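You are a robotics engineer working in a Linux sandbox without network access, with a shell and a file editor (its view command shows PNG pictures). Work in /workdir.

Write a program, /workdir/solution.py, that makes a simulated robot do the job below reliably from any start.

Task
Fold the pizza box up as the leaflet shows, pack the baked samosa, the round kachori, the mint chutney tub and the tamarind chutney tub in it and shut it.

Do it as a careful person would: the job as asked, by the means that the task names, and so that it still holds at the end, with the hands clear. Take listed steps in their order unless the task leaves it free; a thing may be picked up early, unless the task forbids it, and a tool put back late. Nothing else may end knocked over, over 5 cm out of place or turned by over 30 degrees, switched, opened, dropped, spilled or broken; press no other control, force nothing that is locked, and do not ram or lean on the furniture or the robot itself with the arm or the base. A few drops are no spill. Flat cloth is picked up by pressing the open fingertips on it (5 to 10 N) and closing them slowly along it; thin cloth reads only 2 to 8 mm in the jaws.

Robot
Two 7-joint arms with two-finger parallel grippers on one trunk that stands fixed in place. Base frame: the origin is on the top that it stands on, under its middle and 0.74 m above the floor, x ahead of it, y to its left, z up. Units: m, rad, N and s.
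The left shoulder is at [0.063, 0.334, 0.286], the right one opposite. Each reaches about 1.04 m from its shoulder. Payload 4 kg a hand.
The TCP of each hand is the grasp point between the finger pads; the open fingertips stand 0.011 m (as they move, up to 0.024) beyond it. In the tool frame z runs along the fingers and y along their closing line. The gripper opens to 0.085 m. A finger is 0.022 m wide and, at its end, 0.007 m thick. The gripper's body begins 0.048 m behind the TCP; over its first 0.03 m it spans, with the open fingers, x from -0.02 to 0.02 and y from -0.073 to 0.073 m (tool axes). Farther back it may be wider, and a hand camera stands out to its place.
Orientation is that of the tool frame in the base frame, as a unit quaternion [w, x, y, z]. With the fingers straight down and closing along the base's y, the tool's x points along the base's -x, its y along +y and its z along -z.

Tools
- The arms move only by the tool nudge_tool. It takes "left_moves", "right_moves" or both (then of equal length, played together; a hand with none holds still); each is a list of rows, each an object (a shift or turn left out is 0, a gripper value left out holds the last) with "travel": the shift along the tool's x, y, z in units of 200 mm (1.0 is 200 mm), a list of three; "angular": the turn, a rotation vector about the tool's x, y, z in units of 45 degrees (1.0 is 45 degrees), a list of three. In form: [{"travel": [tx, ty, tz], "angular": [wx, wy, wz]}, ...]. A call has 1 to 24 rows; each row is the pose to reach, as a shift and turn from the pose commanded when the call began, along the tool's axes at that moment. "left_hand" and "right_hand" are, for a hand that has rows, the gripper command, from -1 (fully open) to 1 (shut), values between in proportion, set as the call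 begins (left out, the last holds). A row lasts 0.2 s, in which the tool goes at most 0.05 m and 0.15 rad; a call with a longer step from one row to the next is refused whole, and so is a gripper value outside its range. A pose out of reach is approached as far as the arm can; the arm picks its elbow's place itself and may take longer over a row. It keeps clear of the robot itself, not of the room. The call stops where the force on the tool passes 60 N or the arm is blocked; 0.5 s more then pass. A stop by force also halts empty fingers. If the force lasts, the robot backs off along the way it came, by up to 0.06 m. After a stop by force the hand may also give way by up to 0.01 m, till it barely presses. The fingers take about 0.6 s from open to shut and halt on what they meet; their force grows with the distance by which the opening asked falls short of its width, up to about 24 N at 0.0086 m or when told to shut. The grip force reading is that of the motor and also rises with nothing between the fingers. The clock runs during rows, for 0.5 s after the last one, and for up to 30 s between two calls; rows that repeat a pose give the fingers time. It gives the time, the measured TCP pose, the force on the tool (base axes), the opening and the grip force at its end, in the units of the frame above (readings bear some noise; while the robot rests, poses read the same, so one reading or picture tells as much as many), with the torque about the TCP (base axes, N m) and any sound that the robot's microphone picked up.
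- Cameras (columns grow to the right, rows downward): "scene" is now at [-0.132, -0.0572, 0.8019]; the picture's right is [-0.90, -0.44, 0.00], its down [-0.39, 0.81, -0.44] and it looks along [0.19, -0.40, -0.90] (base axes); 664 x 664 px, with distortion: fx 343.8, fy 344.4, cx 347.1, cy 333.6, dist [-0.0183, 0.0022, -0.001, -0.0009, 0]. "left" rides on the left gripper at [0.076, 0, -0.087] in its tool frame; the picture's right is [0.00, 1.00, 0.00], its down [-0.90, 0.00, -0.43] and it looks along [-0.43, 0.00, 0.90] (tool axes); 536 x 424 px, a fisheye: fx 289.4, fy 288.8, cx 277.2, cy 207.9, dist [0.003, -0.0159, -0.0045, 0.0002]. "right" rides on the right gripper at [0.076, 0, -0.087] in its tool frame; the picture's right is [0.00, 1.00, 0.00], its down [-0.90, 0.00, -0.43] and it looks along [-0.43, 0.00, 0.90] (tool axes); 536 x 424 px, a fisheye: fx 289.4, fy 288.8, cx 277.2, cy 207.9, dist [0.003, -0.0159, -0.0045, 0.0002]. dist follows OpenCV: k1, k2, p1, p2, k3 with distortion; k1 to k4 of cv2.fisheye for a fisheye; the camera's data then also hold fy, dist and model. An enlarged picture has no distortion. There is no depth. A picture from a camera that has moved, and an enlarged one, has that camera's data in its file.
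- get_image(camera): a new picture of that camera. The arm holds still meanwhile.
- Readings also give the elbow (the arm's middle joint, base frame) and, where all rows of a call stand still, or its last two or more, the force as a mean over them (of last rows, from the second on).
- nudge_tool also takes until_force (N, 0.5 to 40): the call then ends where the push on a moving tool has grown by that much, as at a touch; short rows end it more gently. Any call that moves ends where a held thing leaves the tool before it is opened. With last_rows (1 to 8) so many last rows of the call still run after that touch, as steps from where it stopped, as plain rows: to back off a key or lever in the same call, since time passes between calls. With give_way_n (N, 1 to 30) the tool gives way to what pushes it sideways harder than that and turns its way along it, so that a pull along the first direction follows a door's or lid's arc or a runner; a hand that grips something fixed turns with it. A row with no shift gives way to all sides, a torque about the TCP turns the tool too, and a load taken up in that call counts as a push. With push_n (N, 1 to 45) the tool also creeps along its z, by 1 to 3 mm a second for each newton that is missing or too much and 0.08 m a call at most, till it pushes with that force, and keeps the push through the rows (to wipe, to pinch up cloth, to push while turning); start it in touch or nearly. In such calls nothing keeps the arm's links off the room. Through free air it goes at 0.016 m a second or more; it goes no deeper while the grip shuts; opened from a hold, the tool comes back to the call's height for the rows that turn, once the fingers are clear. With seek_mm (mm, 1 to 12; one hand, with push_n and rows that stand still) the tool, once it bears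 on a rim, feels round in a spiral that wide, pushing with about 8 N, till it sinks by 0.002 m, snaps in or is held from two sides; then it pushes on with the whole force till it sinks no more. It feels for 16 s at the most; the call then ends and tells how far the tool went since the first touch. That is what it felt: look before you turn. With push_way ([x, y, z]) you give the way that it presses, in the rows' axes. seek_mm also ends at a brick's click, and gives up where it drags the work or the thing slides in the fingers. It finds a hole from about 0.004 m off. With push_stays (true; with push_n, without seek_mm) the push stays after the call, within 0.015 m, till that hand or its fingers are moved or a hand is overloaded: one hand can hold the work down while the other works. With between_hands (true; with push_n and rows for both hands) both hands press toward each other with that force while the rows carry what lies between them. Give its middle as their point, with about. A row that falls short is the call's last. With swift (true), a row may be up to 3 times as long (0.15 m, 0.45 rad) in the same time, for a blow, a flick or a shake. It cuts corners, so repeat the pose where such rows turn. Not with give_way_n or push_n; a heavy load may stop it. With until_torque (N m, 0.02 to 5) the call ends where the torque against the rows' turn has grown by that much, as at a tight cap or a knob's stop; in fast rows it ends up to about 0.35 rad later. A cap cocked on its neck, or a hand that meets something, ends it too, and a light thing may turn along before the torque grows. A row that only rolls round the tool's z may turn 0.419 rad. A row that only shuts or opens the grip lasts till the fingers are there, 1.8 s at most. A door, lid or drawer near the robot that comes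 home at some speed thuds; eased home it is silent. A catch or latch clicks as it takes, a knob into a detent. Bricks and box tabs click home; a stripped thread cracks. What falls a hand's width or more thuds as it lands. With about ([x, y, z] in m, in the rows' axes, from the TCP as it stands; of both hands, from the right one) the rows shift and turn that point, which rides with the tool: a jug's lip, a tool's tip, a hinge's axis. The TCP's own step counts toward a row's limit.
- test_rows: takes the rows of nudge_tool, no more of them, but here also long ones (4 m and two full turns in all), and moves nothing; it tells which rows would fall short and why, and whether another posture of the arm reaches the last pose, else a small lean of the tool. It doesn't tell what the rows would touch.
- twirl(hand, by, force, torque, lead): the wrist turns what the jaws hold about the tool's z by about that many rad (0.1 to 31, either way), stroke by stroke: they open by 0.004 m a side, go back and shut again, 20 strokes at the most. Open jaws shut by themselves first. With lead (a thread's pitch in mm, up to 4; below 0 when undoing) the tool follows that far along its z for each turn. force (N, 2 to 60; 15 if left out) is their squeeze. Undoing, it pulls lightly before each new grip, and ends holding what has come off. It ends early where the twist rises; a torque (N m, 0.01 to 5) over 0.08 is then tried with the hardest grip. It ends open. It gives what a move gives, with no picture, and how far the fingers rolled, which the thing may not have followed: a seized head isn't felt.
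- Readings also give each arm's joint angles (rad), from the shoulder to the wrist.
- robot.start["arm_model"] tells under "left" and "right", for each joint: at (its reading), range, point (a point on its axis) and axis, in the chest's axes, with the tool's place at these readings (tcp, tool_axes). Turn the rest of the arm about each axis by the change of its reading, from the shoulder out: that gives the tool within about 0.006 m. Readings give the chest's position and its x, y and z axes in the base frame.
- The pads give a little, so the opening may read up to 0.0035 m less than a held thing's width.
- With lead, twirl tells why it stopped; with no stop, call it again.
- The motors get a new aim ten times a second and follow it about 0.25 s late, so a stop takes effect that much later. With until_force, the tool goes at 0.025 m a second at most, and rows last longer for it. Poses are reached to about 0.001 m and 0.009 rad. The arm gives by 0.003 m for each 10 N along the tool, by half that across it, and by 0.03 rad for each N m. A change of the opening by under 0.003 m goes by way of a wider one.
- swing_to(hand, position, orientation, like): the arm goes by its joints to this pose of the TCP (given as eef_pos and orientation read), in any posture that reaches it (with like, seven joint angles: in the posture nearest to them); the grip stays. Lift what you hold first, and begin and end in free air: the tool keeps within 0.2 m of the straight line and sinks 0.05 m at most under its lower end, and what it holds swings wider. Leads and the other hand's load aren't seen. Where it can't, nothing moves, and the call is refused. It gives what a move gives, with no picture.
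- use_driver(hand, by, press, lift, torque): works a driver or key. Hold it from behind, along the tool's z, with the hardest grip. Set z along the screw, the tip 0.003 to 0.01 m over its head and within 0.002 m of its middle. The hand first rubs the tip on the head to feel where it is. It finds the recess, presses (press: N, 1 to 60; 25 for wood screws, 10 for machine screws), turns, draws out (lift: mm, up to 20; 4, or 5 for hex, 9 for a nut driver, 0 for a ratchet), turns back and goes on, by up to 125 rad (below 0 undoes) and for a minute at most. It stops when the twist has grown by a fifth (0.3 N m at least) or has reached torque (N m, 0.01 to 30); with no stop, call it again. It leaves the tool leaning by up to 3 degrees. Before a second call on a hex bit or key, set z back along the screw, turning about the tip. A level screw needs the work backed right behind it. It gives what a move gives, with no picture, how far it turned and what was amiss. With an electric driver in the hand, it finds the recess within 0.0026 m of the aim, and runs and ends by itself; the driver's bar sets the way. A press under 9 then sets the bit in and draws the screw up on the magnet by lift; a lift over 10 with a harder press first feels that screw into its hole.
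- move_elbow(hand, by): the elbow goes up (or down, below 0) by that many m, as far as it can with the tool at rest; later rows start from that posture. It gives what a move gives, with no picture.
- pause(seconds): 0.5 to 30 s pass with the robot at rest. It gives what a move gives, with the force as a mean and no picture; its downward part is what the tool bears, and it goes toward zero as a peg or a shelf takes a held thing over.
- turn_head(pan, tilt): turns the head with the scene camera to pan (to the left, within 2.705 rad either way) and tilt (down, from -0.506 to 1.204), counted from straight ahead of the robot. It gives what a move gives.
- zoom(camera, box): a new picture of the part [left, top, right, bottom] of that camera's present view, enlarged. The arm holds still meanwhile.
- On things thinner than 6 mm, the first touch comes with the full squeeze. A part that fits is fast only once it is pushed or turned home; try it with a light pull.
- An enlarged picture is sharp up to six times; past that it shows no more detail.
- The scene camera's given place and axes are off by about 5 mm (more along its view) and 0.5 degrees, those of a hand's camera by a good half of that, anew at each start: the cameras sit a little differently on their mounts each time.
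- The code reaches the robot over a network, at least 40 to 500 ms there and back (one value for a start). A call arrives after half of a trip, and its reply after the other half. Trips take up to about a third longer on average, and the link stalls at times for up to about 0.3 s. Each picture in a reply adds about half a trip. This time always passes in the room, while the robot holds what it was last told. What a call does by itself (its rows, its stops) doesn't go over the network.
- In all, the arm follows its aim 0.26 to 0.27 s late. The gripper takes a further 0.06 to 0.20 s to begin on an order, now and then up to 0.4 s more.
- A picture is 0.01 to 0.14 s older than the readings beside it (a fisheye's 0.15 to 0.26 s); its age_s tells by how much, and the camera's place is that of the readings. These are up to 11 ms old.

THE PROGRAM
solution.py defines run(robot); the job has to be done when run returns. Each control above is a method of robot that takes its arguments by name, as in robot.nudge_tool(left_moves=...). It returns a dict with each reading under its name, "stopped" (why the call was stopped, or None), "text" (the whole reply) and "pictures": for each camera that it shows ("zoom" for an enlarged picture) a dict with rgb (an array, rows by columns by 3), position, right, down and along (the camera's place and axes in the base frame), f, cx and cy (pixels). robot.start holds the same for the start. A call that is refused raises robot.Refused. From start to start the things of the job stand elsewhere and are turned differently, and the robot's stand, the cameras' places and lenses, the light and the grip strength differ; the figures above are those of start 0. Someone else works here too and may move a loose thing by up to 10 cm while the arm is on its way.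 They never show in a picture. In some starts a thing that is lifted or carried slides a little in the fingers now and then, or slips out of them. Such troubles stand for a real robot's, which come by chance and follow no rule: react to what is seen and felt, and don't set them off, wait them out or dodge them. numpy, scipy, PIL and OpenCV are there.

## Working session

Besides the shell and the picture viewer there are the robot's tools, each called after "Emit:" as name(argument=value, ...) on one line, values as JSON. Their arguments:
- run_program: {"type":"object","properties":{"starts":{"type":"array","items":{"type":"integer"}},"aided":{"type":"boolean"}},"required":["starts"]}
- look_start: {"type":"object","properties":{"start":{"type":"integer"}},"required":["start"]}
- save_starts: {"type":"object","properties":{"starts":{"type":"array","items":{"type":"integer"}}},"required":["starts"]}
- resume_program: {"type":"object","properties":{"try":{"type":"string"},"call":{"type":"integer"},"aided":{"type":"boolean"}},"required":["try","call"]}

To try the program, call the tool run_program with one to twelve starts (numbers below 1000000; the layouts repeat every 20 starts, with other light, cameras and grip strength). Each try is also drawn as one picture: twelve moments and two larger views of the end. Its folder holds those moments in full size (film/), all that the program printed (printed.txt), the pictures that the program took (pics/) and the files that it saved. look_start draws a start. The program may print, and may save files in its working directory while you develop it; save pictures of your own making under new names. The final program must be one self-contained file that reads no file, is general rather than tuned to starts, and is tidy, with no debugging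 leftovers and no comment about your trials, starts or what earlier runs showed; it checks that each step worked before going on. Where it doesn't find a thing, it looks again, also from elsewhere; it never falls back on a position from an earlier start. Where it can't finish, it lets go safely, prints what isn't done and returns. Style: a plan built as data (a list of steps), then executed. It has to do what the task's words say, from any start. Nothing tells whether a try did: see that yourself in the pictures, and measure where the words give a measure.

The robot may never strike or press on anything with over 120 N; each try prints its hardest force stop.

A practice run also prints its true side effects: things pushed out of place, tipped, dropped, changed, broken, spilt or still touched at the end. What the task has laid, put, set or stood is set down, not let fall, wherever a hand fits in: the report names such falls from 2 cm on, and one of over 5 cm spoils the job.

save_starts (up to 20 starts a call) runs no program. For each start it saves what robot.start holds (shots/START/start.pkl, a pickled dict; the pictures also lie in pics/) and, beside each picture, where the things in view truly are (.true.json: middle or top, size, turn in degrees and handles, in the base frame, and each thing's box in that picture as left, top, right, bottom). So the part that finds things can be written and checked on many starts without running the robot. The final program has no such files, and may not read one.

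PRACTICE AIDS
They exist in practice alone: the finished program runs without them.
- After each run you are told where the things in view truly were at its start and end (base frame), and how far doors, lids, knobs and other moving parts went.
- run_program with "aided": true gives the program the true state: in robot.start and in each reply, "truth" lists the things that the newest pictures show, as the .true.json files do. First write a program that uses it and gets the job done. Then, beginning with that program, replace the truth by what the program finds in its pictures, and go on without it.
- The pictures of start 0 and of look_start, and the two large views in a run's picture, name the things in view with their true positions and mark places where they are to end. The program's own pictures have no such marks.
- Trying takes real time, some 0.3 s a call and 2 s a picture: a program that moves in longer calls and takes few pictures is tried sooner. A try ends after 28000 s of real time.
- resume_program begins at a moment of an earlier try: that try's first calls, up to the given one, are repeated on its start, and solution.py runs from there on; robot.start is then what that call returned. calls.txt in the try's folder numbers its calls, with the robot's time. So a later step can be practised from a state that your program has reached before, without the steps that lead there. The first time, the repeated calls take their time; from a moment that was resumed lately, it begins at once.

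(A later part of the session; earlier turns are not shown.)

```bash
cd /workdir/dev; cat src/00_head.py src/10_arm.py src/20_box.py
```

```text
"""Fold a flat pizza box as its leaflet shows, pack four snacks in it and shut it.

Lengths are in metres, forces in newtons, and angles in degrees unless a name says otherwise.
"""
import functools
import itertools
from collections import Counter, namedtuple

import cv2
import numpy as np
from numpy.linalg import inv, norm
from scipy import ndimage
from scipy.spatial.distance import cdist
from scipy.spatial.transform import Rotation

HANDS = ("left", "right")
OTHER, SIDE = {"left": "right", "right": "left"}, {"left": 1, "right": -1}


class Failed(Exception):
    """A step could not be done."""


# ---------------------------------------------------------------- poses

def frame(rotation=np.eye(3), origin=(0, 0, 0)):
    pose = np.eye(4)
    pose[:3, :3], pose[:3, 3] = rotation, origin
    return pose


def shift(x=0.0, y=0.0, z=0.0):
    return frame(origin=(x, y, z))


def sin(angle):
    return np.sin(np.radians(angle))


def cos(angle):
    return np.cos(np.radians(angle))


def rx(a):
    return frame([[1, 0, 0], [0, cos(a), -sin(a)], [0, sin(a), cos(a)]])


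def ry(a):
    return frame([[cos(a), 0, sin(a)], [0, 1, 0], [-sin(a), 0, cos(a)]])


def rz(a):
    return frame([[cos(a), -sin(a), 0], [sin(a), cos(a), 0], [0, 0, 1]])


def turn_of(vector):
    return Rotation.from_rotvec(vector).as_matrix()


def vector_of(rotation):
    return Rotation.from_matrix(rotation).as_rotvec()


def place(pose, points):
    return np.asarray(points, float) @ pose[:3, :3].T + pose[:3, 3]


def heading(pose):
    return np.degrees(np.arctan2(pose[1, 0], pose[0, 0]))


def wrap(angle):
    return (angle + 180) % 360 - 180


def unit(vectors):
    return vectors / np.maximum(norm(vectors, axis=-1, keepdims=True), 1e-9)


DOWN = frame(np.diag([-1.0, 1.0, -1.0]))


def lean_and_yaw(pose):
    """Split a tool's orientation into its lean off the vertical (a rotation vector) and its yaw."""
    along = pose[:3, 2]
    lean = unit(np.cross([0, 0, -1.0], along)) * np.arccos(np.clip(-along[2], -1, 1))
    return lean, heading(turn_of(-lean) @ pose[:3, :3] @ DOWN[:3, :3])


def line(start, goal, stride=0.046, turns=0):
    """Poses from start (left out) to goal, a row apart; turns adds whole turns of yaw."""
    (lean0, yaw0), (lean1, yaw1) = lean_and_yaw(start), lean_and_yaw(goal)
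    spin = wrap(yaw1 - yaw0) + 360 * turns
    travel = goal[:3, 3] - start[:3, 3]
    count = int(np.ceil(max(norm(travel) / stride, (norm(lean1 - lean0) + abs(np.radians(spin))) / 0.14, 0.5)))
    return [frame(turn_of(lean0 + s * (lean1 - lean0)), start[:3, 3] + s * travel) @ rz(yaw0 + s * spin) @ DOWN
            for s in np.arange(1, count + 1) / count]


def through(start, poses, stride=0.046):
    rows = [start]
    for pose in poses:
        rows += line(rows[-1], pose, stride)
    return rows[1:]


def raised(pose, by):
    return shift(z=by) @ pose


# ---------------------------------------------------------------- the arms

OPEN = 0.085                     # widest opening of the jaws
PAD_HALF, PAD_THICK = 0.011, 0.0075
STIFFNESS = 1900.0               # N/m with which a fingertip resists being pushed off its aim
MOST_STRAIN = 0.031              # an arm that is pushed much farther off its aim counts as blocked
TRUNK = np.array([(0, 0, 0.03, 0.055), (0.02, 0, 0.1, 0.05)] + [(-0.03 - 0.07 * z, 0, z, 0.055) for z in np.arange(0.08, 0.9, 0.05)])


def tip_length(width):
    """How far the fingertips stand beyond the TCP at this opening."""
    return np.sqrt(0.059 ** 2 - (width / 2 - 0.005) ** 2) - 0.0348


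def hand_balls(width):
    """The hand as balls (x, y, z, radius) in the tool frame. The first four are the pads."""
    tip, half = tip_length(width), width / 2
    pairs = [(0, half + 0.004, tip - 0.011, 0.010), (0, half + 0.007, tip - 0.028, 0.012),
             (0, half + 0.008, tip - 0.050, 0.017), (0, half + 0.026, tip - 0.052, 0.015),
             (0, 0.045 + half / 2.6, tip - 0.076, 0.016), (0, 0.020, -0.068, 0.023),
             (0, 0.050, -0.085, 0.018), (0.045, 0.025, -0.165, 0.030)]
    singles = [(0, 0, -0.100, 0.040), (0.076, 0, -0.095, 0.021), (0.050, 0, -0.115, 0.020),
               (0, 0, -0.135, 0.041), (0, 0, -0.175, 0.043), (0, 0, -0.22, 0.045), (0, 0, -0.265, 0.050)]
    return np.array([(x, s * y, z, r) for x, y, z, r in pairs for s in (1, -1)] + singles)


def hand_at(poses, width):
    """The middles of the hand's balls at these poses (..., 4, 4), as (..., b, 3)."""
    return hand_balls(width)[:, :3] @ poses[..., :3, :3].swapaxes(-1, -2) + poses[..., None, :3, 3]


def tips(poses):
    return poses[..., :3, 3] + tip_length(0) * poses[..., :3, 2]


def gaps(balls, others):
    """Least gap between every set of balls (n, a, 4) and every other one (m, b, 4), as (n, m)."""
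    a, b = balls.reshape(-1, 4).astype(np.float32), others.reshape(-1, 4).astype(np.float32)
    square = (a[:, :3] ** 2).sum(1)[:, None] + (b[:, :3] ** 2).sum(1) - 2 * a[:, :3] @ b[:, :3].T
    gap = np.sqrt(np.maximum(square, 0)) - a[:, 3:] - b[:, 3]
    return gap.reshape(len(balls), -1, len(b)).min(1).reshape(len(balls), len(others), -1).min(2)


class Arm:
    """Kinematics and bulk of one arm. All methods work on whole arrays of postures or poses."""

    def __init__(self, model, chest):
        self.at, self.limits = np.array(model["at"]), np.array(model["range"])
        self.points = place(chest, model["point"])
        self.axes = unit(np.array(model["axis"]) @ chest[:3, :3].T)
        self.tool = chest @ frame(np.array(model["tool_axes"]).T, model["tcp"])
        self.shoulder = np.r_[self.points[0, :2], self.points[1, 2]]
        self.upper, self.fore = norm(self.points[3] - self.points[1]), norm(self.points[5] - self.points[3])
        self.hand = norm(self.tool[:3, 3] - self.points[5])
        self.wrist_axis = unit(np.cross(self.points[5] - self.points[3], self.tool[:3, 2])) @ self.tool[:3, :3]
        self.stub = np.array([np.r_[self.shoulder - (0, 0, drop), radius]
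                              for drop, radius in [(0, 0.062)] + [(drop, 0.052) for drop in np.arange(0.05, 0.3, 0.04)]])

    def forward(self, joints):
        """Tool poses, joint points and joint axes for postures (n, 7)."""
        pose = np.tile(np.eye(4), (len(joints), 1, 1))
        points, axes = np.empty((2, len(joints), 7, 3))
        for i, (point, axis) in enumerate(zip(self.points, self.axes)):
            points[:, i], axes[:, i] = pose[:, :3, :3] @ point + pose[:, :3, 3], pose[:, :3, :3] @ axis
            cross, angle = np.cross(np.eye(3), axis), (joints[:, i] - self.at[i])[:, None, None]
            step = np.tile(np.eye(4), (len(joints), 1, 1))
            step[:, :3, :3] += np.sin(angle) * cross + (1 - np.cos(angle)) * cross @ cross
            step[:, :3, 3] = point - step[:, :3, :3] @ point
            pose = pose @ step
        return pose @ self.tool, points, axes

    def give(self, joints):
        """How far the fingertips yield to a force on them in this posture, as a matrix in m/N."""
        pose, points, axes = self.forward(joints[None])
        levers = np.cross(axes[0], tips(pose) - points[0])
        return 0.001 * levers.T @ levers + 0.0003 * np.eye(3)

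    @staticmethod
    def is_wound(joints):
        """Whether the upper arm has rolled so far that lifting the elbow would take it to its limit."""
        return np.abs(joints[..., 2]) > np.pi / 2

    @staticmethod
    def unwound(joints):
        """The posture that puts the arm in the same place with the upper arm not wound and the wrist not bent back."""
        joints = joints.copy()
        for first, twisted in ((0, abs(joints[2]) > 1.75), (4, joints[5] < 0)):
            twin = (joints[first:first + 3] * (1, -1, 1) + (0, np.pi, 0)) % (2 * np.pi) - np.pi
            if twisted and np.abs(twin).max() < 2.7:
                joints[first:first + 3] = twin
        return joints

    def follow(self, joints, paths, lifting=()):
        """Predict the least joint motion along paths (n, k, 4, 4): postures, elbows and the misses.

        In the rows listed under lifting, the elbow also goes up.
        """
        joints = np.tile(joints, (len(paths), 1))
        postures, elbows, misses = [], [], []
        for row, goal in enumerate(paths.swapaxes(0, 1)):
            for attempt in range(4):
                pose, points, axes = self.forward(joints)
                error = np.c_[goal[:, :3, 3] - pose[:, :3, 3],
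                              np.cross(pose[:, :3, :3], goal[:, :3, :3], axis=1).sum(2) / 2]
                if attempt < 3:
                    columns = np.concatenate([np.cross(axes, pose[:, None, :3, 3] - points), axes], 2)
                    inverse = columns @ inv(columns.swapaxes(1, 2) @ columns + 1e-4 * np.eye(6))
                    change = inverse @ error[..., None]
                    if row in lifting and attempt == 0:
                        rise = np.cross(axes, points[:, 3:4] - points)[..., 2:] * (np.arange(7) < 3)[:, None]
                        rise *= ~self.is_wound(joints)[:, None, None]
                        rise = rise - inverse @ (columns.swapaxes(1, 2) @ rise)
                        change += rise * np.minimum(10, 0.25 / (np.abs(rise).max(1, keepdims=True) + 1e-9))
                    joints = np.clip(joints + np.clip(change[..., 0], -0.25, 0.25), *self.limits.T)
            postures.append(joints)
            elbows.append(points[:, 3])
            misses.append(norm(error * (1, 1, 1, 0.2, 0.2, 0.2), axis=1))
        return np.stack(postures, 1), np.stack(elbows, 1), np.stack(misses, 1)

    def elbow_up(self, poses):
        """The highest elbow for each tool pose of paths (..., k, 4, 4), and how much reach is to spare there."""
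        reach = poses[..., :3, 3] - self.hand * poses[..., :3, 2] - self.shoulder
        length, along = norm(reach, axis=-1, keepdims=True), unit(reach)
        foot = np.clip((length ** 2 + self.upper ** 2 - self.fore ** 2) / (2 * length), -self.upper, self.upper)
        elbow = foot * along + np.sqrt(self.upper ** 2 - foot ** 2) * unit((0, 0, 1) - along * along[..., 2:])
        nearest = np.sqrt(self.upper ** 2 + self.fore ** 2 + 2 * self.upper * self.fore * np.cos(self.limits[3, 1]))
        bend = np.arccos(np.clip((unit(reach - elbow) * poses[..., :3, 2]).sum(-1), -1, 1))
        wrist_axis = (np.cross(reach - elbow, poses[..., :3, 2])[..., None] * poses[..., :3, :3]).sum(-2)
        roll = np.arctan2(np.cross(wrist_axis, self.wrist_axis)[..., 2], wrist_axis @ self.wrist_axis)
        roll = np.unwrap((self.at[6] + roll * (self.axes[6] @ self.tool[:3, 2]) + np.pi) % (2 * np.pi) - np.pi)
        spare = np.minimum.reduce([length[..., 0] - nearest, self.upper + self.fore - 0.01 - length[..., 0],
                                   0.1 * (self.limits[5, 1] - bend), 0.1 * (bend - 0.2), norm(reach[..., :2], axis=-1) - 0.15,
                                   0.06 * (self.limits[6, 1] - 0.13 - np.abs(roll))])
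        return self.shoulder + elbow, spare

    def balls(self, poses, elbows, width):
        """The hand, forearm and upper arm as balls (..., b, 4)."""
        wrists = poses[..., :3, 3] - self.hand * poses[..., :3, 2]
        centres = [hand_at(poses, width)]
        for start, end, count in ((wrists, elbows, 6), (elbows, self.shoulder, 7)):
            centres.append(start[..., None, :] + (np.arange(count) / count)[:, None] * (end - start)[..., None, :])
        centres = np.concatenate(centres, -2)
        radii = np.r_[hand_balls(width)[:, 3], 0.055, 0.048, 0.045, 0.045, 0.048, 0.055, 0.062, 0.055, [0.05] * 5]
        return np.concatenate([centres, np.broadcast_to(radii[:, None], centres.shape[:-1] + (1,))], -1)


def rows_from(start, poses):
    return [dict(travel=(step[:3, 3] / 0.2).tolist(), angular=(vector_of(step[:3, :3]) / (np.pi / 4)).tolist())
            for step in inv(start) @ np.array(poses)]


class Rig:
    """The robot behind poses in the base frame. It keeps track of where each hand was told to be."""

    def __init__(self, robot):
        self.robot, self.reading = robot, robot.start
        chest = frame(np.array(robot.start["chest axes"]).T, robot.start["chest position"])
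        self.arms = {hand: Arm(robot.start["arm_model"][hand], chest) for hand in HANDS}
        self.aim = {hand: self.pose(hand) for hand in HANDS}
        self.clicks, self.laden = 0, None

    def pose(self, hand):
        w, x, y, z = self.reading[hand + "_orientation"]
        return frame(Rotation.from_quat([x, y, z, w]).as_matrix(), self.reading[hand + "_eef_pos"])

    def force(self, hand):
        return np.array(self.reading[hand + "_ft_force"])

    def opening(self, hand):
        return self.reading[hand + "_grip_width"]

    def squeezing(self, hand):
        return self.opening(hand) > 0.001 and self.reading[hand + "_finger_force"] > 8

    def joints(self, hand):
        return np.array(self.reading[hand + "_joint angles"])

    def elbow(self, hand):
        return self.arms[hand].forward(self.joints(hand)[None])[1][0, 3]

    def balls(self, hand):
        return self.arms[hand].balls(self.pose(hand), self.elbow(hand), self.opening(hand))

    def call(self, tool, **arguments):
        """Use one of the robot's tools; returns why it stopped early, or None."""
        try:
            self.reading = getattr(self.robot, tool)(**arguments)
        except self.robot.Refused as refusal:
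            return f"refused ({refusal})"
        self.clicks += self.reading["text"].count("click")
        return self.reading["stopped"]

    def move(self, hand, poses, width=None, stride=0.046, **options):
        """Go through the poses; returns why the hand stopped early, or None."""
        rows = through(self.aim[hand], poses, stride)
        if width is not None:
            options[hand + "_hand"] = float(np.clip(1 - 2 * width / OPEN, -1, 1))
        for part in np.array_split(np.array(rows), (len(rows) + 23) // 24):
            options[hand + "_moves"] = rows_from(self.aim[hand], part)
            stopped = self.call("nudge_tool", **options) or ("out of reach" if "out of reach" in self.reading["text"] else None)
            options.pop(hand + "_hand", None)
            if not stopped:
                self.aim[hand] = part[-1]
            elif stopped.startswith("refused"):
                return stopped
            elif "row's line" in stopped:
                fine = np.array(through(self.aim[hand], part, 0.0002))
                self.aim[hand] = fine[np.argmin(norm(fine[:, :3, 3] - self.pose(hand)[:3, 3], axis=1))]
                return stopped
            else:
                slack = HANDS if "its limit" in stopped or "blocked" in stopped else [hand]
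                self.aim.update({either: self.pose(either) for either in slack})
                return stopped
        return None

    def go(self, hand, poses, width=None, stride=0.046):
        """A move that has to arrive. Card that springs out of the jaws on the way is no reason to stop."""
        stopped = self.move(hand, poses, width, stride)
        if stopped and "left the tool" in stopped and self.laden != hand:
            stopped = self.move(hand, poses[-1:], width, stride)
        if stopped:
            raise Failed(f"the {hand} hand did not arrive: {stopped}")

    def touch(self, hand, goal, force):
        """Feel towards the goal; tells whether something was met."""
        stopped = self.move(hand, [goal], stride=0.005, until_force=force)
        if stopped and "as was asked" not in stopped:
            raise Failed(f"the {hand} hand did not arrive: {stopped}")
        return bool(stopped)

    def swing(self, hand, posture):
        """Change to another posture at the same pose."""
        stopped = self.call("swing_to", hand=hand, position=self.reading[hand + "_eef_pos"],
                            orientation=self.reading[hand + "_orientation"], like=posture.tolist())
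        if not (stopped or "").startswith("refused"):
            self.aim[hand] = self.pose(hand)

    def picture(self, camera):
        return self.robot.get_image(camera=camera)["pictures"][camera]


# ---------------------------------------------------------------- the box
# The box's frame lies on the counter under the floor's middle, with y towards the lid. A panel's
# frame lies in the middle of its crease, with x out to its free edge and z out of its inner face.

CARD = 0.003
Panel = namedtuple("Panel", "parent crease outline")


def mirrored(*corners):
    return np.array(list(corners) + [(x, -y) for x, y in reversed(corners)])


def make_panels():
    ear = np.array([(0, -0.023), (0.058, -0.023), (0.058, 0.012), (0.042, 0.023), (0, 0.023)])
    wing = np.array([(0, -0.084), (0.0424, -0.068), (0.0424, 0.037), (0.036, 0.053), (0.026, 0.067), (0, 0.085)])
    panels = {
        "floor": Panel(None, shift(z=CARD / 2), mirrored((-0.0915, 0.0965), (0.0915, 0.0965))),
        "front wall": Panel("floor", shift(y=-0.0965) @ rz(-90), mirrored((0, 0.0915), (0.051, 0.0915))),
        "wall top": Panel("front wall", shift(0.051), mirrored((0, 0.088), (0.0067, 0.088))),
        "inner wall": Panel("wall top", shift(0.0067), mirrored((0, 0.088), (0.0485, 0.0855))),
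        "back wall": Panel("floor", shift(y=0.0965) @ rz(90), mirrored((0, 0.0915), (0.0512, 0.0915))),
        "lid": Panel("back wall", shift(0.0512), mirrored((0, 0.087), (0.1826, 0.087))),
        "flap": Panel("lid", shift(0.1826), mirrored((0, 0.0826), (0.043, 0.0706))),
    }
    for name, s in (("right", 1), ("left", -1)):
        side = name + " side"
        panels[side] = Panel("floor", shift(s * 0.0915) @ rz(90 - s * 90), mirrored((0, 0.0935), (0.050, 0.0935)))
        for end, e in (("front", -s), ("back", s)):
            panels[f"{name} {end} ear"] = Panel(side, shift(0.025, e * 0.0935) @ rz(e * 90), ear * (1, -e))
        panels[name + " wing"] = Panel("lid", shift(0.0913, -s * 0.087) @ rz(-s * 90), wing * (1, -s))
    return panels


PANELS = make_panels()
FRONT_STRIP = ("front wall", "wall top", "inner wall")
LID_STRIP = ("back wall", "lid", "flap", "left wing", "right wing")


def length_of(name):
    return PANELS[name].outline[:, 0].max()


def spread_over(outline, spacing):
    (x0, y0), (x1, y1) = outline.min(0), outline.max(0)
    return np.array([(x, y, 0) for x in np.linspace(x0, x1, int((x1 - x0) / spacing) + 2)
                     for y in np.linspace(y0, y1, int((y1 - y0) / spacing) + 2)])


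BULK = [spread_over(panel.outline, 0.04) for panel in PANELS.values()]


class Box:
    """Where the box lies and how far each panel is folded."""

    def __init__(self, pose, angles=()):
        self.pose, self.angles = pose, {**dict.fromkeys(PANELS, 0.0), **dict(angles)}

    def folded(self, angles):
        return Box(self.pose, {**self.angles, **angles})

    def moved(self, motion):
        return Box(motion @ self.pose, self.angles)

    def panels(self):
        poses = {None: self.pose}
        for name, panel in PANELS.items():
            poses[name] = poses[panel.parent] @ panel.crease @ ry(-self.angles[name])
        return {name: poses[name] for name in PANELS}

    def crease(self, name):
        """The panel's frame as it would be if it were not folded."""
        return self.panels()[name] @ ry(self.angles[name])

    def points(self):
        return np.concatenate([place(pose, bulk) for pose, bulk in zip(self.panels().values(), BULK)])

    def shape(self):
        """The box's points in its own frame."""
        return place(inv(self.pose), self.points())

    def distance(self, points, skip=()):
        nearest = np.full(points.shape[:-1], np.inf)
        for name, pose in self.panels().items():
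            if name not in skip:
                local, outline = place(inv(pose), points), PANELS[name].outline
                beyond = local[..., :2] - np.clip(local[..., :2], outline.min(0), outline.max(0))
                nearest = np.minimum(nearest, np.sqrt((beyond ** 2).sum(-1) + local[..., 2] ** 2) - CARD / 2)
        return nearest
```

```bash
cd /workdir/dev; cat src/40_scene.py; for s in 126 134; do echo == $s; cut -c1-260 ../runs/045_start$s/story.txt | grep -v "^        TRUE" | tail -n 62; done
```

```text
# ---------------------------------------------------------------- the snacks

Snack = namedtuple("Snack", "radius height")
SNACKS = {"baked samosa": Snack(0.034, 0.026), "round kachori": Snack(0.028, 0.027),
          "mint chutney tub": Snack(0.024, 0.032), "tamarind chutney tub": Snack(0.024, 0.032)}
Sighting = namedtuple("Sighting", "name quality pose")
FINE = 0.0015


def level_grid(middle, half, step, z):
    offsets = np.arange(-half, half + step / 2, step)
    return np.stack(np.meshgrid(middle[0] + offsets, middle[1] + offsets, [z], indexing="ij"), -1)[:, :, 0]


def ring_mean(layer, inner, outer):
    radius = norm(level_grid((0, 0), FINE * np.ceil(outer / FINE), FINE, 0), axis=-1)
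    ring = (radius >= inner) & (radius <= outer)
    return cv2.filter2D(layer, -1, np.float32(ring / ring.sum()))


def spot_tubs(photo, middle, half):
    """A tub shows a white rim round a green or a dark red top. Where one is expected, a top pale with glare will do."""
    grid = level_grid(middle, half, FINE, SNACKS["mint chutney tub"].height)
    strict = np.where(norm(grid[..., :2] - middle[:2], axis=-1) < 0.02, 0.45, 1)
    light, warmth, green, seen = photo.at(grid, "light", "warmth", "green", "open")
    white = np.clip(light, -0.3, 1) - np.abs(warmth) - np.abs(green)
    score = ring_mean(white, 0.020, 0.023) - np.maximum(ring_mean(white, 0.027, 0.031), ring_mean(white, 0.006, 0.016))
    score *= ring_mean(seen, 0, 0.024) > 0.8
    for i, j in np.argwhere((score == ndimage.maximum_filter(score, 21)) & (score > 0.26 * strict)):
        top = norm(grid - grid[i, j], axis=-1) < 0.016
        greenness, redness = np.median(green[top]), np.median(warmth[top])
        for name, fits in (("mint chutney tub", greenness > max(0.22 * strict[i, j], redness)),
                           ("tamarind chutney tub", -0.27 < greenness < 0 and redness > 0.13 * strict[i, j])):
            if fits:
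                yield Sighting(name, min(score[i, j] / 0.5, 1), shift(*grid[i, j, :2]))


def spot_pastries(photo, middle, half):
    """A pastry is an orange patch of the right size, round or three-cornered; a corner lies along its x."""
    grid = level_grid(middle, half, FINE, 0.012)
    pastry, light, warmth, green, glare, seen = photo.at(grid, "pastry", "light", "warmth", "green", "glare", "open")
    labels, _ = ndimage.label(ndimage.binary_fill_holes(ndimage.binary_opening(pastry > 0.5, iterations=3)))
    cut = ndimage.binary_dilation(seen < 0.5, iterations=2, border_value=1)
    for label in np.flatnonzero(np.abs(np.bincount(labels.ravel()) * FINE ** 2 - 0.0021) < 0.0009):
        patch = labels == label
        centre = grid[patch].mean(0)
        spokes = (grid[patch] - centre) @ (1, 1j, 0)
        oval, corners = [(spokes ** n).sum() / (np.abs(spokes) ** n).sum() for n in (2, 3)]
        crust = patch & (glare <= np.percentile(glare[patch], 20))
        hue = np.median(green[crust] / warmth[crust].clip(0.1))
        pitted = light[patch][np.abs(spokes) < 0.008].min(initial=9) < np.median(light[patch]) - 0.45
        if cut[patch].any() or pitted or abs(oval) > 0.3 or np.abs(spokes).max() > 0.043 or np.median(warmth[crust]) < 0.72:
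            continue
        name, hues = ("baked samosa", (0.05, 0.22)) if abs(corners) > 0.17 else ("round kachori", (0.12, 0.29))
        if hues[0] < hue < hues[1]:
            yield Sighting(name, 1 - abs(oval), shift(*centre[:2]) @ rz(np.degrees(np.angle(corners)) / 3))


def spot_snacks(photos, middle=None, half=0.33):
    """The pose of each snack that the photos agree on, taken from the photo that shows it best."""
    sightings = []
    for photo in photos:
        eye = photo.mount[:3, 3]
        window = eye + photo.mount[:3, 2] * eye[2] * 0.7 if middle is None else middle
        for sighting in itertools.chain(spot_tubs(photo, window, half), spot_pastries(photo, window, half)):
            trust = unit(eye - sighting.pose[:3, 3])[2] ** 2 * (1 if photo.camera in HANDS else 0.3)
            sightings.append(sighting._replace(quality=sighting.quality * trust))

    def support(one):
        return one.quality + sum(other.quality for other in sightings
                                 if other.name == one.name and norm(other.pose[:2, 3] - one.pose[:2, 3]) < 0.025)

    return {sighting.name: sighting.pose for sighting in sorted(sightings, key=support)}


# ---------------------------------------------------------------- the room

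CELL, TALLEST = 0.01, 0.28        # the map's grain, and the height above which nothing stands on the counter
GROUND = level_grid((0.2, -0.05), 1.15, CELL, 0)[45:-45]


def grey_of(photos, points):
    """The counter's colour: the coolest one that is common at these points."""
    colours = np.concatenate([rgb[seen > 0.99] for rgb, seen in (photo.at(points, "rgb", "open") for photo in photos)])
    warmth = np.log((colours[:, 0] + 4) / (colours[:, 2] + 4))
    return np.median(colours[np.abs(warmth - np.percentile(warmth, 22)) < 0.03], axis=0)


class Scene:
    """What is known of the counter and of the things on it."""

    def __init__(self):
        self.box, self.snacks = Box(shift(z=-1)), {}
        self.bare = np.zeros(GROUND.shape[:2], bool)
        self.heights = np.zeros(GROUND.shape[:2])
        self.field = np.ones(GROUND.shape[:2] + (2,))
        self.to_wall, self.wall, self.edge = np.zeros(3), 1.0, -1.0

    def find_counter(self, photos):
        """The counter is a grey strip with the wall along one side and the floor beyond the other."""
        views = np.array([photo.at(GROUND, "counter", "plain", "light", "open") for photo in photos])
        self.bare = ndimage.binary_opening(views[:, 0].max(0) > 0.9, iterations=2)
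        near = norm(GROUND, axis=-1) < 0.97
        border = near & ndimage.binary_dilation(ndimage.binary_opening((views[:, 1].max(0) > 0.9) & ~self.bare, iterations=2), iterations=2)
        slopes = np.stack(np.gradient(ndimage.gaussian_filter(np.float32(self.bare), 1)), -1)[border]
        strips = []
        for across in np.c_[circle(720)[:360], np.zeros(360)]:
            rise = np.bincount(np.int32((GROUND[border] @ across + 1) / CELL), (slopes @ across[:2]) ** 3, 200)
            rise = ndimage.gaussian_filter1d(rise, 1)
            gains = np.tril(np.triu(rise[:, None] - rise, 60), 80)
            low, high = np.unravel_index(np.argmax(gains), gains.shape)
            strips.append((gains.max(), across, (low + 0.5) * CELL - 1, (high + 0.5) * CELL - 1))
        _, across, low, high = max(strips, key=lambda strip: strip[0])
        light = np.where(views[:, 3] > 0.99, views[:, 2], np.nan)
        beyond = [np.nanmedian(light[:, near & (np.abs(GROUND @ across - at) < 0.1)]) for at in (low - 0.15, high + 0.15)]
        self.to_wall, self.wall, self.edge = (across, high, low) if beyond[1] > beyond[0] else (-across, -low, -high)
        self.bare &= (GROUND @ self.to_wall > self.edge) & (GROUND @ self.to_wall < self.wall)

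    def find_blank(self, photos):
        """The flat box is the largest patch of card. Tells whether it was found."""
        card = np.max([photo.at(GROUND, "card")[0] for photo in photos], axis=0) > 0.5
        labels, _ = ndimage.label(ndimage.binary_opening(card & ~self.bare, iterations=6))
        if not labels.any():
            return False
        points = GROUND[labels == np.argmax(np.bincount(labels.ravel())[1:]) + 1]
        axis = np.linalg.svd(points - points.mean(0), full_matrices=False)[2][0]
        middle = shift(*points.mean(0)) @ rz(np.degrees(np.arctan2(axis[1], axis[0])))
        trials = [slide_to_fit(photos, Box(middle @ rz(turn) @ shift(y=-0.08)), 0.03) for turn in (90, -90)]
        box = refine(photos, max(trials, key=lambda trial: overlap(photos, trial)), {}, calibrate=True)
        if agreement(photos, box) > 0.7:
            self.box = box
        return self.box is box

    def is_packed(self, name):
        return self.box.angles["inner wall"] > 75 and np.abs((inv(self.box.pose) @ self.snacks[name])[:2, 3]).max() < 0.075

    def snack_balls(self):
        return np.array([np.r_[pose[:2, 3], 0.016, 0.042] for pose in self.snacks.values()])

    def move_box(self, box):
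        """Note the box's new place. What is packed goes with it."""
        self.snacks.update({name: box.pose @ inv(self.box.pose) @ pose for name, pose in self.snacks.items() if self.is_packed(name)})
        self.box = box

    def move_snacks(self, sightings, lost=None):
        """Take over the sightings that are near the known places and not of another snack. Returns those."""
        def near(pose, name, distance):
            return norm(pose[:2, 3] - self.snacks[name][:2, 3]) < distance

        believed = {name: pose for name, pose in sightings.items() if (name == lost or near(pose, name, 0.13))
                    and not any(near(pose, other, 0.03) for other in SNACKS if other not in sightings)}
        self.snacks.update(believed)
        return believed

    def carve(self, photos):
        """Map what else stands on the counter: space is empty where a camera sees through it."""
        levels = np.arange(0, TALLEST + CELL, CELL)
        seen, empty = np.zeros((2, len(levels)) + self.bare.shape, bool)
        for photo in photos:
            blank = ndimage.binary_dilation(silhouette(photo, self.box), iterations=4)
            counter = photo.counter | (blank & (photo.card | photo.dull)) | (photo.cover(self.snack_balls()) & photo.open)
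            layers = np.float32(np.dstack([ndimage.binary_opening(clear, iterations=2) for clear in (counter, counter | photo.dull)] + [photo.open]))
            eye = photo.mount[:3, 3]
            for level, z in enumerate(levels):
                to_counter, to_floor, in_view = photo.sample(layers, photo.project(GROUND + (0, 0, z))).transpose(2, 0, 1)
                off_the_edge = self.inland(eye + (GROUND - eye) * eye[2] / (eye[2] - z)) < 2 * CELL
                empty[level] |= (to_counter > 0.5) | (off_the_edge & (to_floor > 0.5))
                seen[level] |= in_view > 0.99
        heights = CELL * np.cumprod(seen & ~empty, axis=0).sum(0) * (self.inland(GROUND) > 2 * CELL)
        self.fill(ndimage.grey_closing(ndimage.grey_opening(heights, 2), 3))

    def fill(self, heights):
        self.heights = heights = heights * (norm(GROUND, axis=-1) > 0.085)
        self.field = ndimage.distance_transform_edt(np.arange(0, 0.45, CELL) >= heights[..., None], CELL) - CELL

    def inland(self, points):
        """How far points lie inside the counter's edge."""
        return points @ self.to_wall - self.edge

    def clutter(self, points):
        """How far points are from the wall and from the mapped things."""
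        cells = np.moveaxis((points - GROUND[0, 0]) / CELL, -1, 0)
        return np.minimum(ndimage.map_coordinates(self.field, cells, order=1, mode="nearest"),
                          self.wall - points @ self.to_wall)

    def distance(self, points, skip=()):
        """How far points are from everything but the box, the counter and the snacks to skip."""
        nearest = self.clutter(points)
        for name, pose in self.snacks.items():
            if name not in skip:
                aside = norm(points[..., :2] - pose[:2, 3], axis=-1) - SNACKS[name].radius
                over = points[..., 2] - SNACKS[name].height - pose[2, 3]
                nearest = np.minimum(nearest, np.hypot(aside.clip(0), over.clip(0)) + np.maximum(aside, over).clip(None, 0))
        return nearest
== 126
[77s] transfer mint chutney tub (0.189,-0.511,0) to (0.790,-0.510,0)
[113s]   set down (0.789,-0.511,0) true [0.789, -0.509, 0.016] 0
[113s] transfer baked samosa (0.397,-0.586,54) to (0.430,-0.630,0)
[142s] Setback: the baked samosa is not in the jaws
[143s] STOP nudge_tool right stopped in row 3 (right hand): the held thing left the tool; the commanded pose is now the
[150s]   look agree 0.92 cpu 0.1 pics 18 (0.229,-0.205,40) 
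[150s] schedule cpu 7: 1 legs (0.318,-0.325,40) ls,rs,lfe,rfe,rbe | 1 legs (0.508,-0.361,76) lbe,fw,lbe,rbe | 1 legs (0.491,-0.387,103) bw,lw,f | 3 legs (0.219,-0.239,-164) rw,bs,rk,mct,tct,l
[150s] transfer tamarind chutney tub (0.438,-0.362,0) to (0.130,0.210,0)
[198s]   set down (0.129,0.211,0) true [0.126, 0.209, 0.016] 0
[198s] slide to (0.318,-0.325,40)
[226s]   look agree 1.00 cpu 0.1 pics 23 (0.303,-0.313,40) 
[236s]   look agree 1.00 cpu 0.1 pics 26 (0.319,-0.328,40) 
[261s] calibrate 4 pics (0.319,-0.326,41) 
[261s] fold left side worker right (0.03, -24, 0, 1) 0.027 holder ((np.float64(0.04), 0), 30, 27) 0.044 cpu 0.5
[319s]   look agree 1.00 cpu 0.4 pics 33 (0.321,-0.325,41) ls=95 lfe=-40 lbe=-43
[319s] fold right side worker right (-0.06, 24, 0, 1) 0.011 holder ((np.float64(-0.04), 0.03), 0, 15) 0.036 cpu 0.5
[372s]   look agree 1.00 cpu 0.4 pics 36 (0.321,-0.328,40) rs=93 rfe=-32 rbe=-36 ls=94 lfe=-39 lbe=-43
[372s] fold left front ear worker right ((20, 0), -1) 0.045 holder ((0.04, 0.03), 0, 15) 0.043 cpu 0.4
[406s]   look agree 1.00 cpu 0.2 pics 39 (0.322,-0.330,40) rs=93 rfe=-31 rbe=-36 ls=82 lfe=83 lbe=-41
[406s] fold right front ear worker right ((20, 0), 1) 0.045 holder ((-0.04, 0.03), 30, 46) 0.040 cpu 1.9
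[443s]   look agree 1.00 cpu 0.2 pics 42 (0.322,-0.330,40) rs=82 rfe=85 rbe=-36 ls=83 lfe=84 lbe=-44
[443s] fold right back ear worker left ((20, 10), -1) 0.009 holder ((0, -0.03), 210, 15) 0.030 cpu 2.1
[474s]   look agree 1.00 cpu 0.2 pics 45 (0.322,-0.331,40) rs=83 rfe=84 rbe=79 ls=83 lfe=86 lbe=-43
[474s] slide to (0.508,-0.361,76)
[494s]   look agree 1.00 cpu 0.1 pics 48 (0.510,-0.361,76) rs=83 rfe=85 rbe=79 ls=90 lfe=85 lbe=-43
[494s] fold left back ear worker right ((0, 0), 1) 0.030 holder ((0.04, -0.03), 30, 27) 0.024 cpu 0.5
[523s]   look agree 1.00 cpu 0.2 pics 51 (0.511,-0.362,76) rs=83 rfe=84 rbe=80 ls=82 lfe=85 lbe=74
[523s] fold front wall worker right (0, 0, 0, 1, 1) 0.045 holder ((0, 0.05), 30, 27) 0.035 cpu 0.4
[572s] STOP nudge_tool right stopped in row 1 (right hand): the held thing left the tool; the commanded pose is now the
[592s] STOP nudge_tool right stopped in row 3 (right hand): the held thing left the tool; the commanded pose is now the
[620s]   look agree 0.96 cpu 0.4 pics 54 (0.445,-0.350,77) fw=24 wt=39 iw=61 rs=90 rfe=90 rbe=76 ls=90 lfe=90 lbe=74
[620s] Setback: the front wall did not stay folded
[627s]   look agree 0.99 cpu 0.1 pics 56 (0.443,-0.349,77) fw=18 wt=43 iw=60 rs=90 rfe=90 rbe=77 ls=90 lfe=90 lbe=74
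[627s] schedule cpu 6: 1 legs (0.420,-0.337,62) fw,lbe,rbe | 1 legs (0.424,-0.393,115) bw,lw,f | 1 legs (0.238,-0.230,-170) rw,bs,rk,mct,tct,l
[627s] slide to (0.420,-0.337,62)
[648s]   look agree 0.98 cpu 0.1 pics 59 (0.420,-0.339,62) fw=22 wt=44 iw=56 rs=90 rfe=90 rbe=76 ls=90 lfe=90 lbe=73
[648s] fold front wall worker right (0, 0, 0, 1, -1) 0.045 holder ((0, 0.025), 90, 46) 0.024 cpu 0.8
[668s] Setback: the box was not felt under the holding hand
[676s]   look agree 0.98 cpu 0.4 pics 62 (0.420,-0.340,62) fw=29 wt=48 iw=45 rs=90 rfe=90 rbe=76 ls=90 lfe=90 lbe=73
[676s] Setback: the front wall did not stay folded
[681s]   look agree 0.98 cpu 0.1 pics 64 (0.420,-0.340,62) fw=26 wt=50 iw=48 rs=90 rfe=90 rbe=76 ls=90 lfe=90 lbe=73
[681s] schedule cpu 5: 1 legs (0.385,-0.311,56) fw,lbe,rbe | 2 legs (0.318,-0.315,158) bw,lw,rw,f | 1 legs (0.282,-0.307,161) bs,rk,mct,tct,l
[681s] slide to (0.385,-0.311,56)
[701s]   look agree 0.98 cpu 0.1 pics 67 (0.383,-0.313,56) fw=21 wt=53 iw=47 rs=90 rfe=90 rbe=75 ls=90 lfe=90 lbe=74
[701s] fold front wall worker right (0, 0, 0, 1, -1) 0.032 holder ((0, 0.05), 30, 37) 0.020 cpu 0.6
[717s] Setback: the box was not felt under the holding hand
[723s]   look agree 0.97 cpu 0.3 pics 70 (0.384,-0.312,56) fw=35 wt=43 iw=46 rs=90 rfe=90 rbe=75 ls=90 lfe=90 lbe=74
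[723s] Setback: the front wall did not stay folded
[728s]   look agree 0.97 cpu 0.1 pics 72 (0.384,-0.312,56) fw=33 wt=45 iw=47 rs=90 rfe=90 rbe=75 ls=90 lfe=90 lbe=74
[728s] schedule cpu 6: 1 legs (0.343,-0.299,50) fw,lbe,rbe | 3 legs (0.311,-0.295,149) bw,lw,f | 1 legs (0.264,-0.279,167) rw,bs,rk,mct,tct,l
[728s] slide to (0.343,-0.299,50)
[748s]   look agree 0.98 cpu 0.1 pics 75 (0.342,-0.301,50) fw=27 wt=46 iw=48 rs=90 rfe=90 rbe=75 ls=90 lfe=90 lbe=73
[748s] fold front wall worker right (0, -12, 0, 1, 1) 0.026 holder ((0, 0.05), 90, 37) 0.017 cpu 1.3
[770s] Setback: the box was not felt under the holding hand
[777s]   look agree 0.98 cpu 0.4 pics 78 (0.341,-0.301,50) fw=20 wt=57 iw=44 rs=90 rfe=90 rbe=75 ls=90 lfe=90 lbe=73
[777s] Setback: the front wall did not stay folded
[783s]   look agree 0.99 cpu 0.1 pics 80 (0.341,-0.301,50) fw=17 wt=58 iw=45 rs=90 rfe=90 rbe=76 ls=90 lfe=90 lbe=73
[783s] schedule cpu 9: 1 legs (0.307,-0.283,43) fw,lbe,rbe | 2 legs (0.381,-0.318,157) bw,lw,f | 1 legs (0.291,-0.315,175) rw,bs,rk,mct,tct,l
[783s] slide to (0.307,-0.283,43)
[807s]   look agree 0.98 cpu 0.1 pics 83 (0.304,-0.285,44) fw=15 wt=57 iw=46 rs=90 rfe=90 rbe=74 ls=90 lfe=90 lbe=74
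[807s] enough
[807s] cpu total 94 MB 650
== 134
[886s] fold flap worker right (0.0, 0, 0, 1) 0.037 holder ((0.085, 0), 300, 46) 0.026 cpu 0.5
[923s]   look agree 1.00 cpu 0.5 pics 97 (0.359,-0.352,154) fw=90 wt=90 iw=90 bw=21 l=7 f=59 rs=90 rfe=90 rbe=99 ls=90 lfe=90 lbe=93 lw=102
[923s] slide to (0.369,-0.272,163)
[937s]   look agree 1.00 cpu 0.2 pics 100 (0.369,-0.271,163) fw=90 wt=90 iw=90 bw=21 l=7 f=59 rs=90 rfe=90 rbe=99 ls=90 lfe=90 lbe=93 lw=101
[937s] fold right wing worker right (0.035, -24, 0, 1) 0.022 holder ((0.085, 0), 270, 46) 0.027 cpu 0.6
[985s]   look agree 1.00 cpu 0.6 pics 103 (0.370,-0.272,164) fw=90 wt=90 iw=90 bw=21 l=6 f=57 rs=90 rfe=90 rbe=99 rw=101 ls=90 lfe=90 lbe=94 lw=102
[985s] transfer baked samosa (0.079,-0.211,-27) to (0.394,-0.317,164)
[1018s]   set down (0.397,-0.322,-46) true [0.397, -0.317, 0.016] 0
[1018s] transfer round kachori (0.072,-0.090,-56) to (0.345,-0.227,164)
[1042s]   set down (0.345,-0.225,-36) true [0.346, -0.227, 0.017] 0
[1042s] transfer mint chutney tub (0.366,0.180,0) to (0.325,-0.297,164)
[1064s]   set down (0.324,-0.298,0) true [0.325, -0.297, 0.019] 0
[1064s] transfer tamarind chutney tub (0.190,-0.239,0) to (0.414,-0.247,164)
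[1071s] Setback: the fingers met something beside the tamarind chutney tub
[1077s]   look agree 1.00 cpu 0.1 pics 112 (0.369,-0.271,164) fw=90 wt=90 iw=90 bw=19 l=8 f=57 rs=90 rfe=90 rbe=99 rw=101 ls=90 lfe=90 lbe=94 lw=101
[1077s] schedule cpu 1: 1 legs (0.370,-0.235,171) tct,l
[1077s] slide to (0.370,-0.235,171)
[1102s]   look agree 0.98 cpu 0.2 pics 115 (0.369,-0.237,172) fw=90 wt=90 iw=90 bw=19 l=10 f=55 rs=90 rfe=90 rbe=99 rw=104 ls=90 lfe=90 lbe=94 lw=95
[1102s] transfer tamarind chutney tub (0.193,-0.241,0) to (0.410,-0.206,172)
[1111s] Setback: the fingers met something beside the tamarind chutney tub
[1117s]   look agree 0.97 cpu 0.1 pics 118 (0.369,-0.237,172) fw=90 wt=90 iw=90 bw=18 l=10 f=55 rs=90 rfe=90 rbe=99 rw=101 ls=90 lfe=90 lbe=94 lw=93
[1117s] schedule cpu 1: 1 legs (0.355,-0.248,-173) tct,l
[1117s] slide to (0.355,-0.248,-173)
[1134s]   look agree 0.98 cpu 0.1 pics 121 (0.354,-0.248,-173) fw=90 wt=90 iw=90 bw=17 l=11 f=54 rs=90 rfe=90 rbe=99 rw=100 ls=90 lfe=90 lbe=94 lw=98
[1134s] transfer tamarind chutney tub (0.191,-0.240,0) to (0.386,-0.208,-173)
[1148s] Setback: the fingers met something beside the tamarind chutney tub
[1154s]   look agree 0.97 cpu 0.1 pics 124 (0.354,-0.249,-173) fw=90 wt=90 iw=90 bw=18 l=10 f=55 rs=90 rfe=90 rbe=98 rw=101 ls=90 lfe=90 lbe=94 lw=93
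[1154s] schedule cpu 1: 1 legs (0.364,-0.212,-167) tct,l
[1154s] slide to (0.364,-0.212,-167)
[1174s]   look agree 0.93 cpu 0.1 pics 127 (0.365,-0.211,-166) fw=90 wt=90 iw=90 bw=20 l=8 f=55 rs=90 rfe=90 rbe=98 rw=104 ls=90 lfe=90 lbe=95 lw=95
[1174s] transfer tamarind chutney tub (0.192,-0.241,0) to (0.391,-0.168,-166)
[1182s] Setback: the fingers met something beside the tamarind chutney tub
[1188s]   look agree 0.95 cpu 0.1 pics 130 (0.364,-0.211,-166) fw=90 wt=90 iw=90 bw=18 l=10 f=54 rs=90 rfe=90 rbe=98 rw=101 ls=90 lfe=90 lbe=95 lw=94
[1188s] schedule cpu 1: 1 legs (0.358,-0.296,-163) tct,l
[1188s] transfer tamarind chutney tub (0.193,-0.241,0) to (0.160,-0.240,0)
[1199s] Setback: the fingers met something beside the tamarind chutney tub
[1205s]   look agree 0.95 cpu 0.1 pics 133 (0.364,-0.212,-166) fw=90 wt=90 iw=90 bw=18 l=10 f=54 rs=90 rfe=90 rbe=98 rw=101 ls=90 lfe=90 lbe=95 lw=94
[1205s] schedule cpu 2: 1 legs (0.341,-0.299,148) tct,l
[1205s] slide to (0.341,-0.299,148)
[1224s]   look agree 1.00 cpu 0.1 pics 136 (0.342,-0.297,148) fw=90 wt=90 iw=90 bw=20 l=9 f=57 rs=90 rfe=90 rbe=98 rw=104 ls=90 lfe=90 lbe=94 lw=100
[1224s] transfer tamarind chutney tub (0.192,-0.240,0) to (0.392,-0.285,148)
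[1234s] Setback: the fingers met something beside the tamarind chutney tub
[1241s]   look agree 0.99 cpu 0.1 pics 139 (0.342,-0.297,148) fw=90 wt=90 iw=90 bw=19 l=10 f=55 rs=90 rfe=90 rbe=98 rw=101 ls=90 lfe=90 lbe=94 lw=100
[1241s] schedule cpu 2: 1 legs (0.322,-0.263,154) tct,l
[1241s] transfer tamarind chutney tub (0.190,-0.242,0) to (0.100,-0.180,0)
[1253s] Setback: the fingers met something beside the tamarind chutney tub
[1258s]   look agree 0.98 cpu 0.1 pics 142 (0.342,-0.297,148) fw=90 wt=90 iw=90 bw=18 l=11 f=55 rs=90 rfe=90 rbe=98 rw=101 ls=90 lfe=90 lbe=94 lw=100
[1258s] schedule cpu 3: 1 legs (0.373,-0.293,133) tct,l
[1258s] slide to (0.373,-0.293,133)
[1277s]   look agree 0.99 cpu 0.1 pics 145 (0.372,-0.295,134) fw=90 wt=90 iw=90 bw=19 l=9 f=56 rs=90 rfe=90 rbe=98 rw=100 ls=90 lfe=90 lbe=93 lw=100
[1277s] transfer tamarind chutney tub (0.191,-0.240,0) to (0.423,-0.296,134)
[1285s] Setback: the fingers met something beside the tamarind chutney tub
[1290s]   look agree 0.99 cpu 0.1 pics 148 (0.372,-0.295,134) fw=90 wt=90 iw=90 bw=19 l=10 f=55 rs=90 rfe=90 rbe=98 rw=100 ls=90 lfe=90 lbe=93 lw=100
[1290s] schedule cpu 3: 1 legs (0.351,-0.261,139) tct,l
[1290s] transfer tamarind chutney tub (0.190,-0.239,0) to (0.100,-0.180,0)
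[1317s]   set down (0.101,-0.178,0) true [0.102, -0.179, 0.016] 0
[1317s] slide to (0.351,-0.261,139)
[1336s]   look agree 0.98 cpu 0.1 pics 153 (0.351,-0.259,139) fw=90 wt=90 iw=90 bw=20 l=9 f=56 rs=90 rfe=90 rbe=98 rw=102 ls=90 lfe=90 lbe=93 lw=100
[1336s] transfer tamarind chutney tub (0.101,-0.178,0) to (0.402,-0.255,139)
[1361s]   set down (0.402,-0.255,0) true [0.403, -0.255, 0.019] 0
[1361s] enough
[1361s] cpu total 128 MB 752
```

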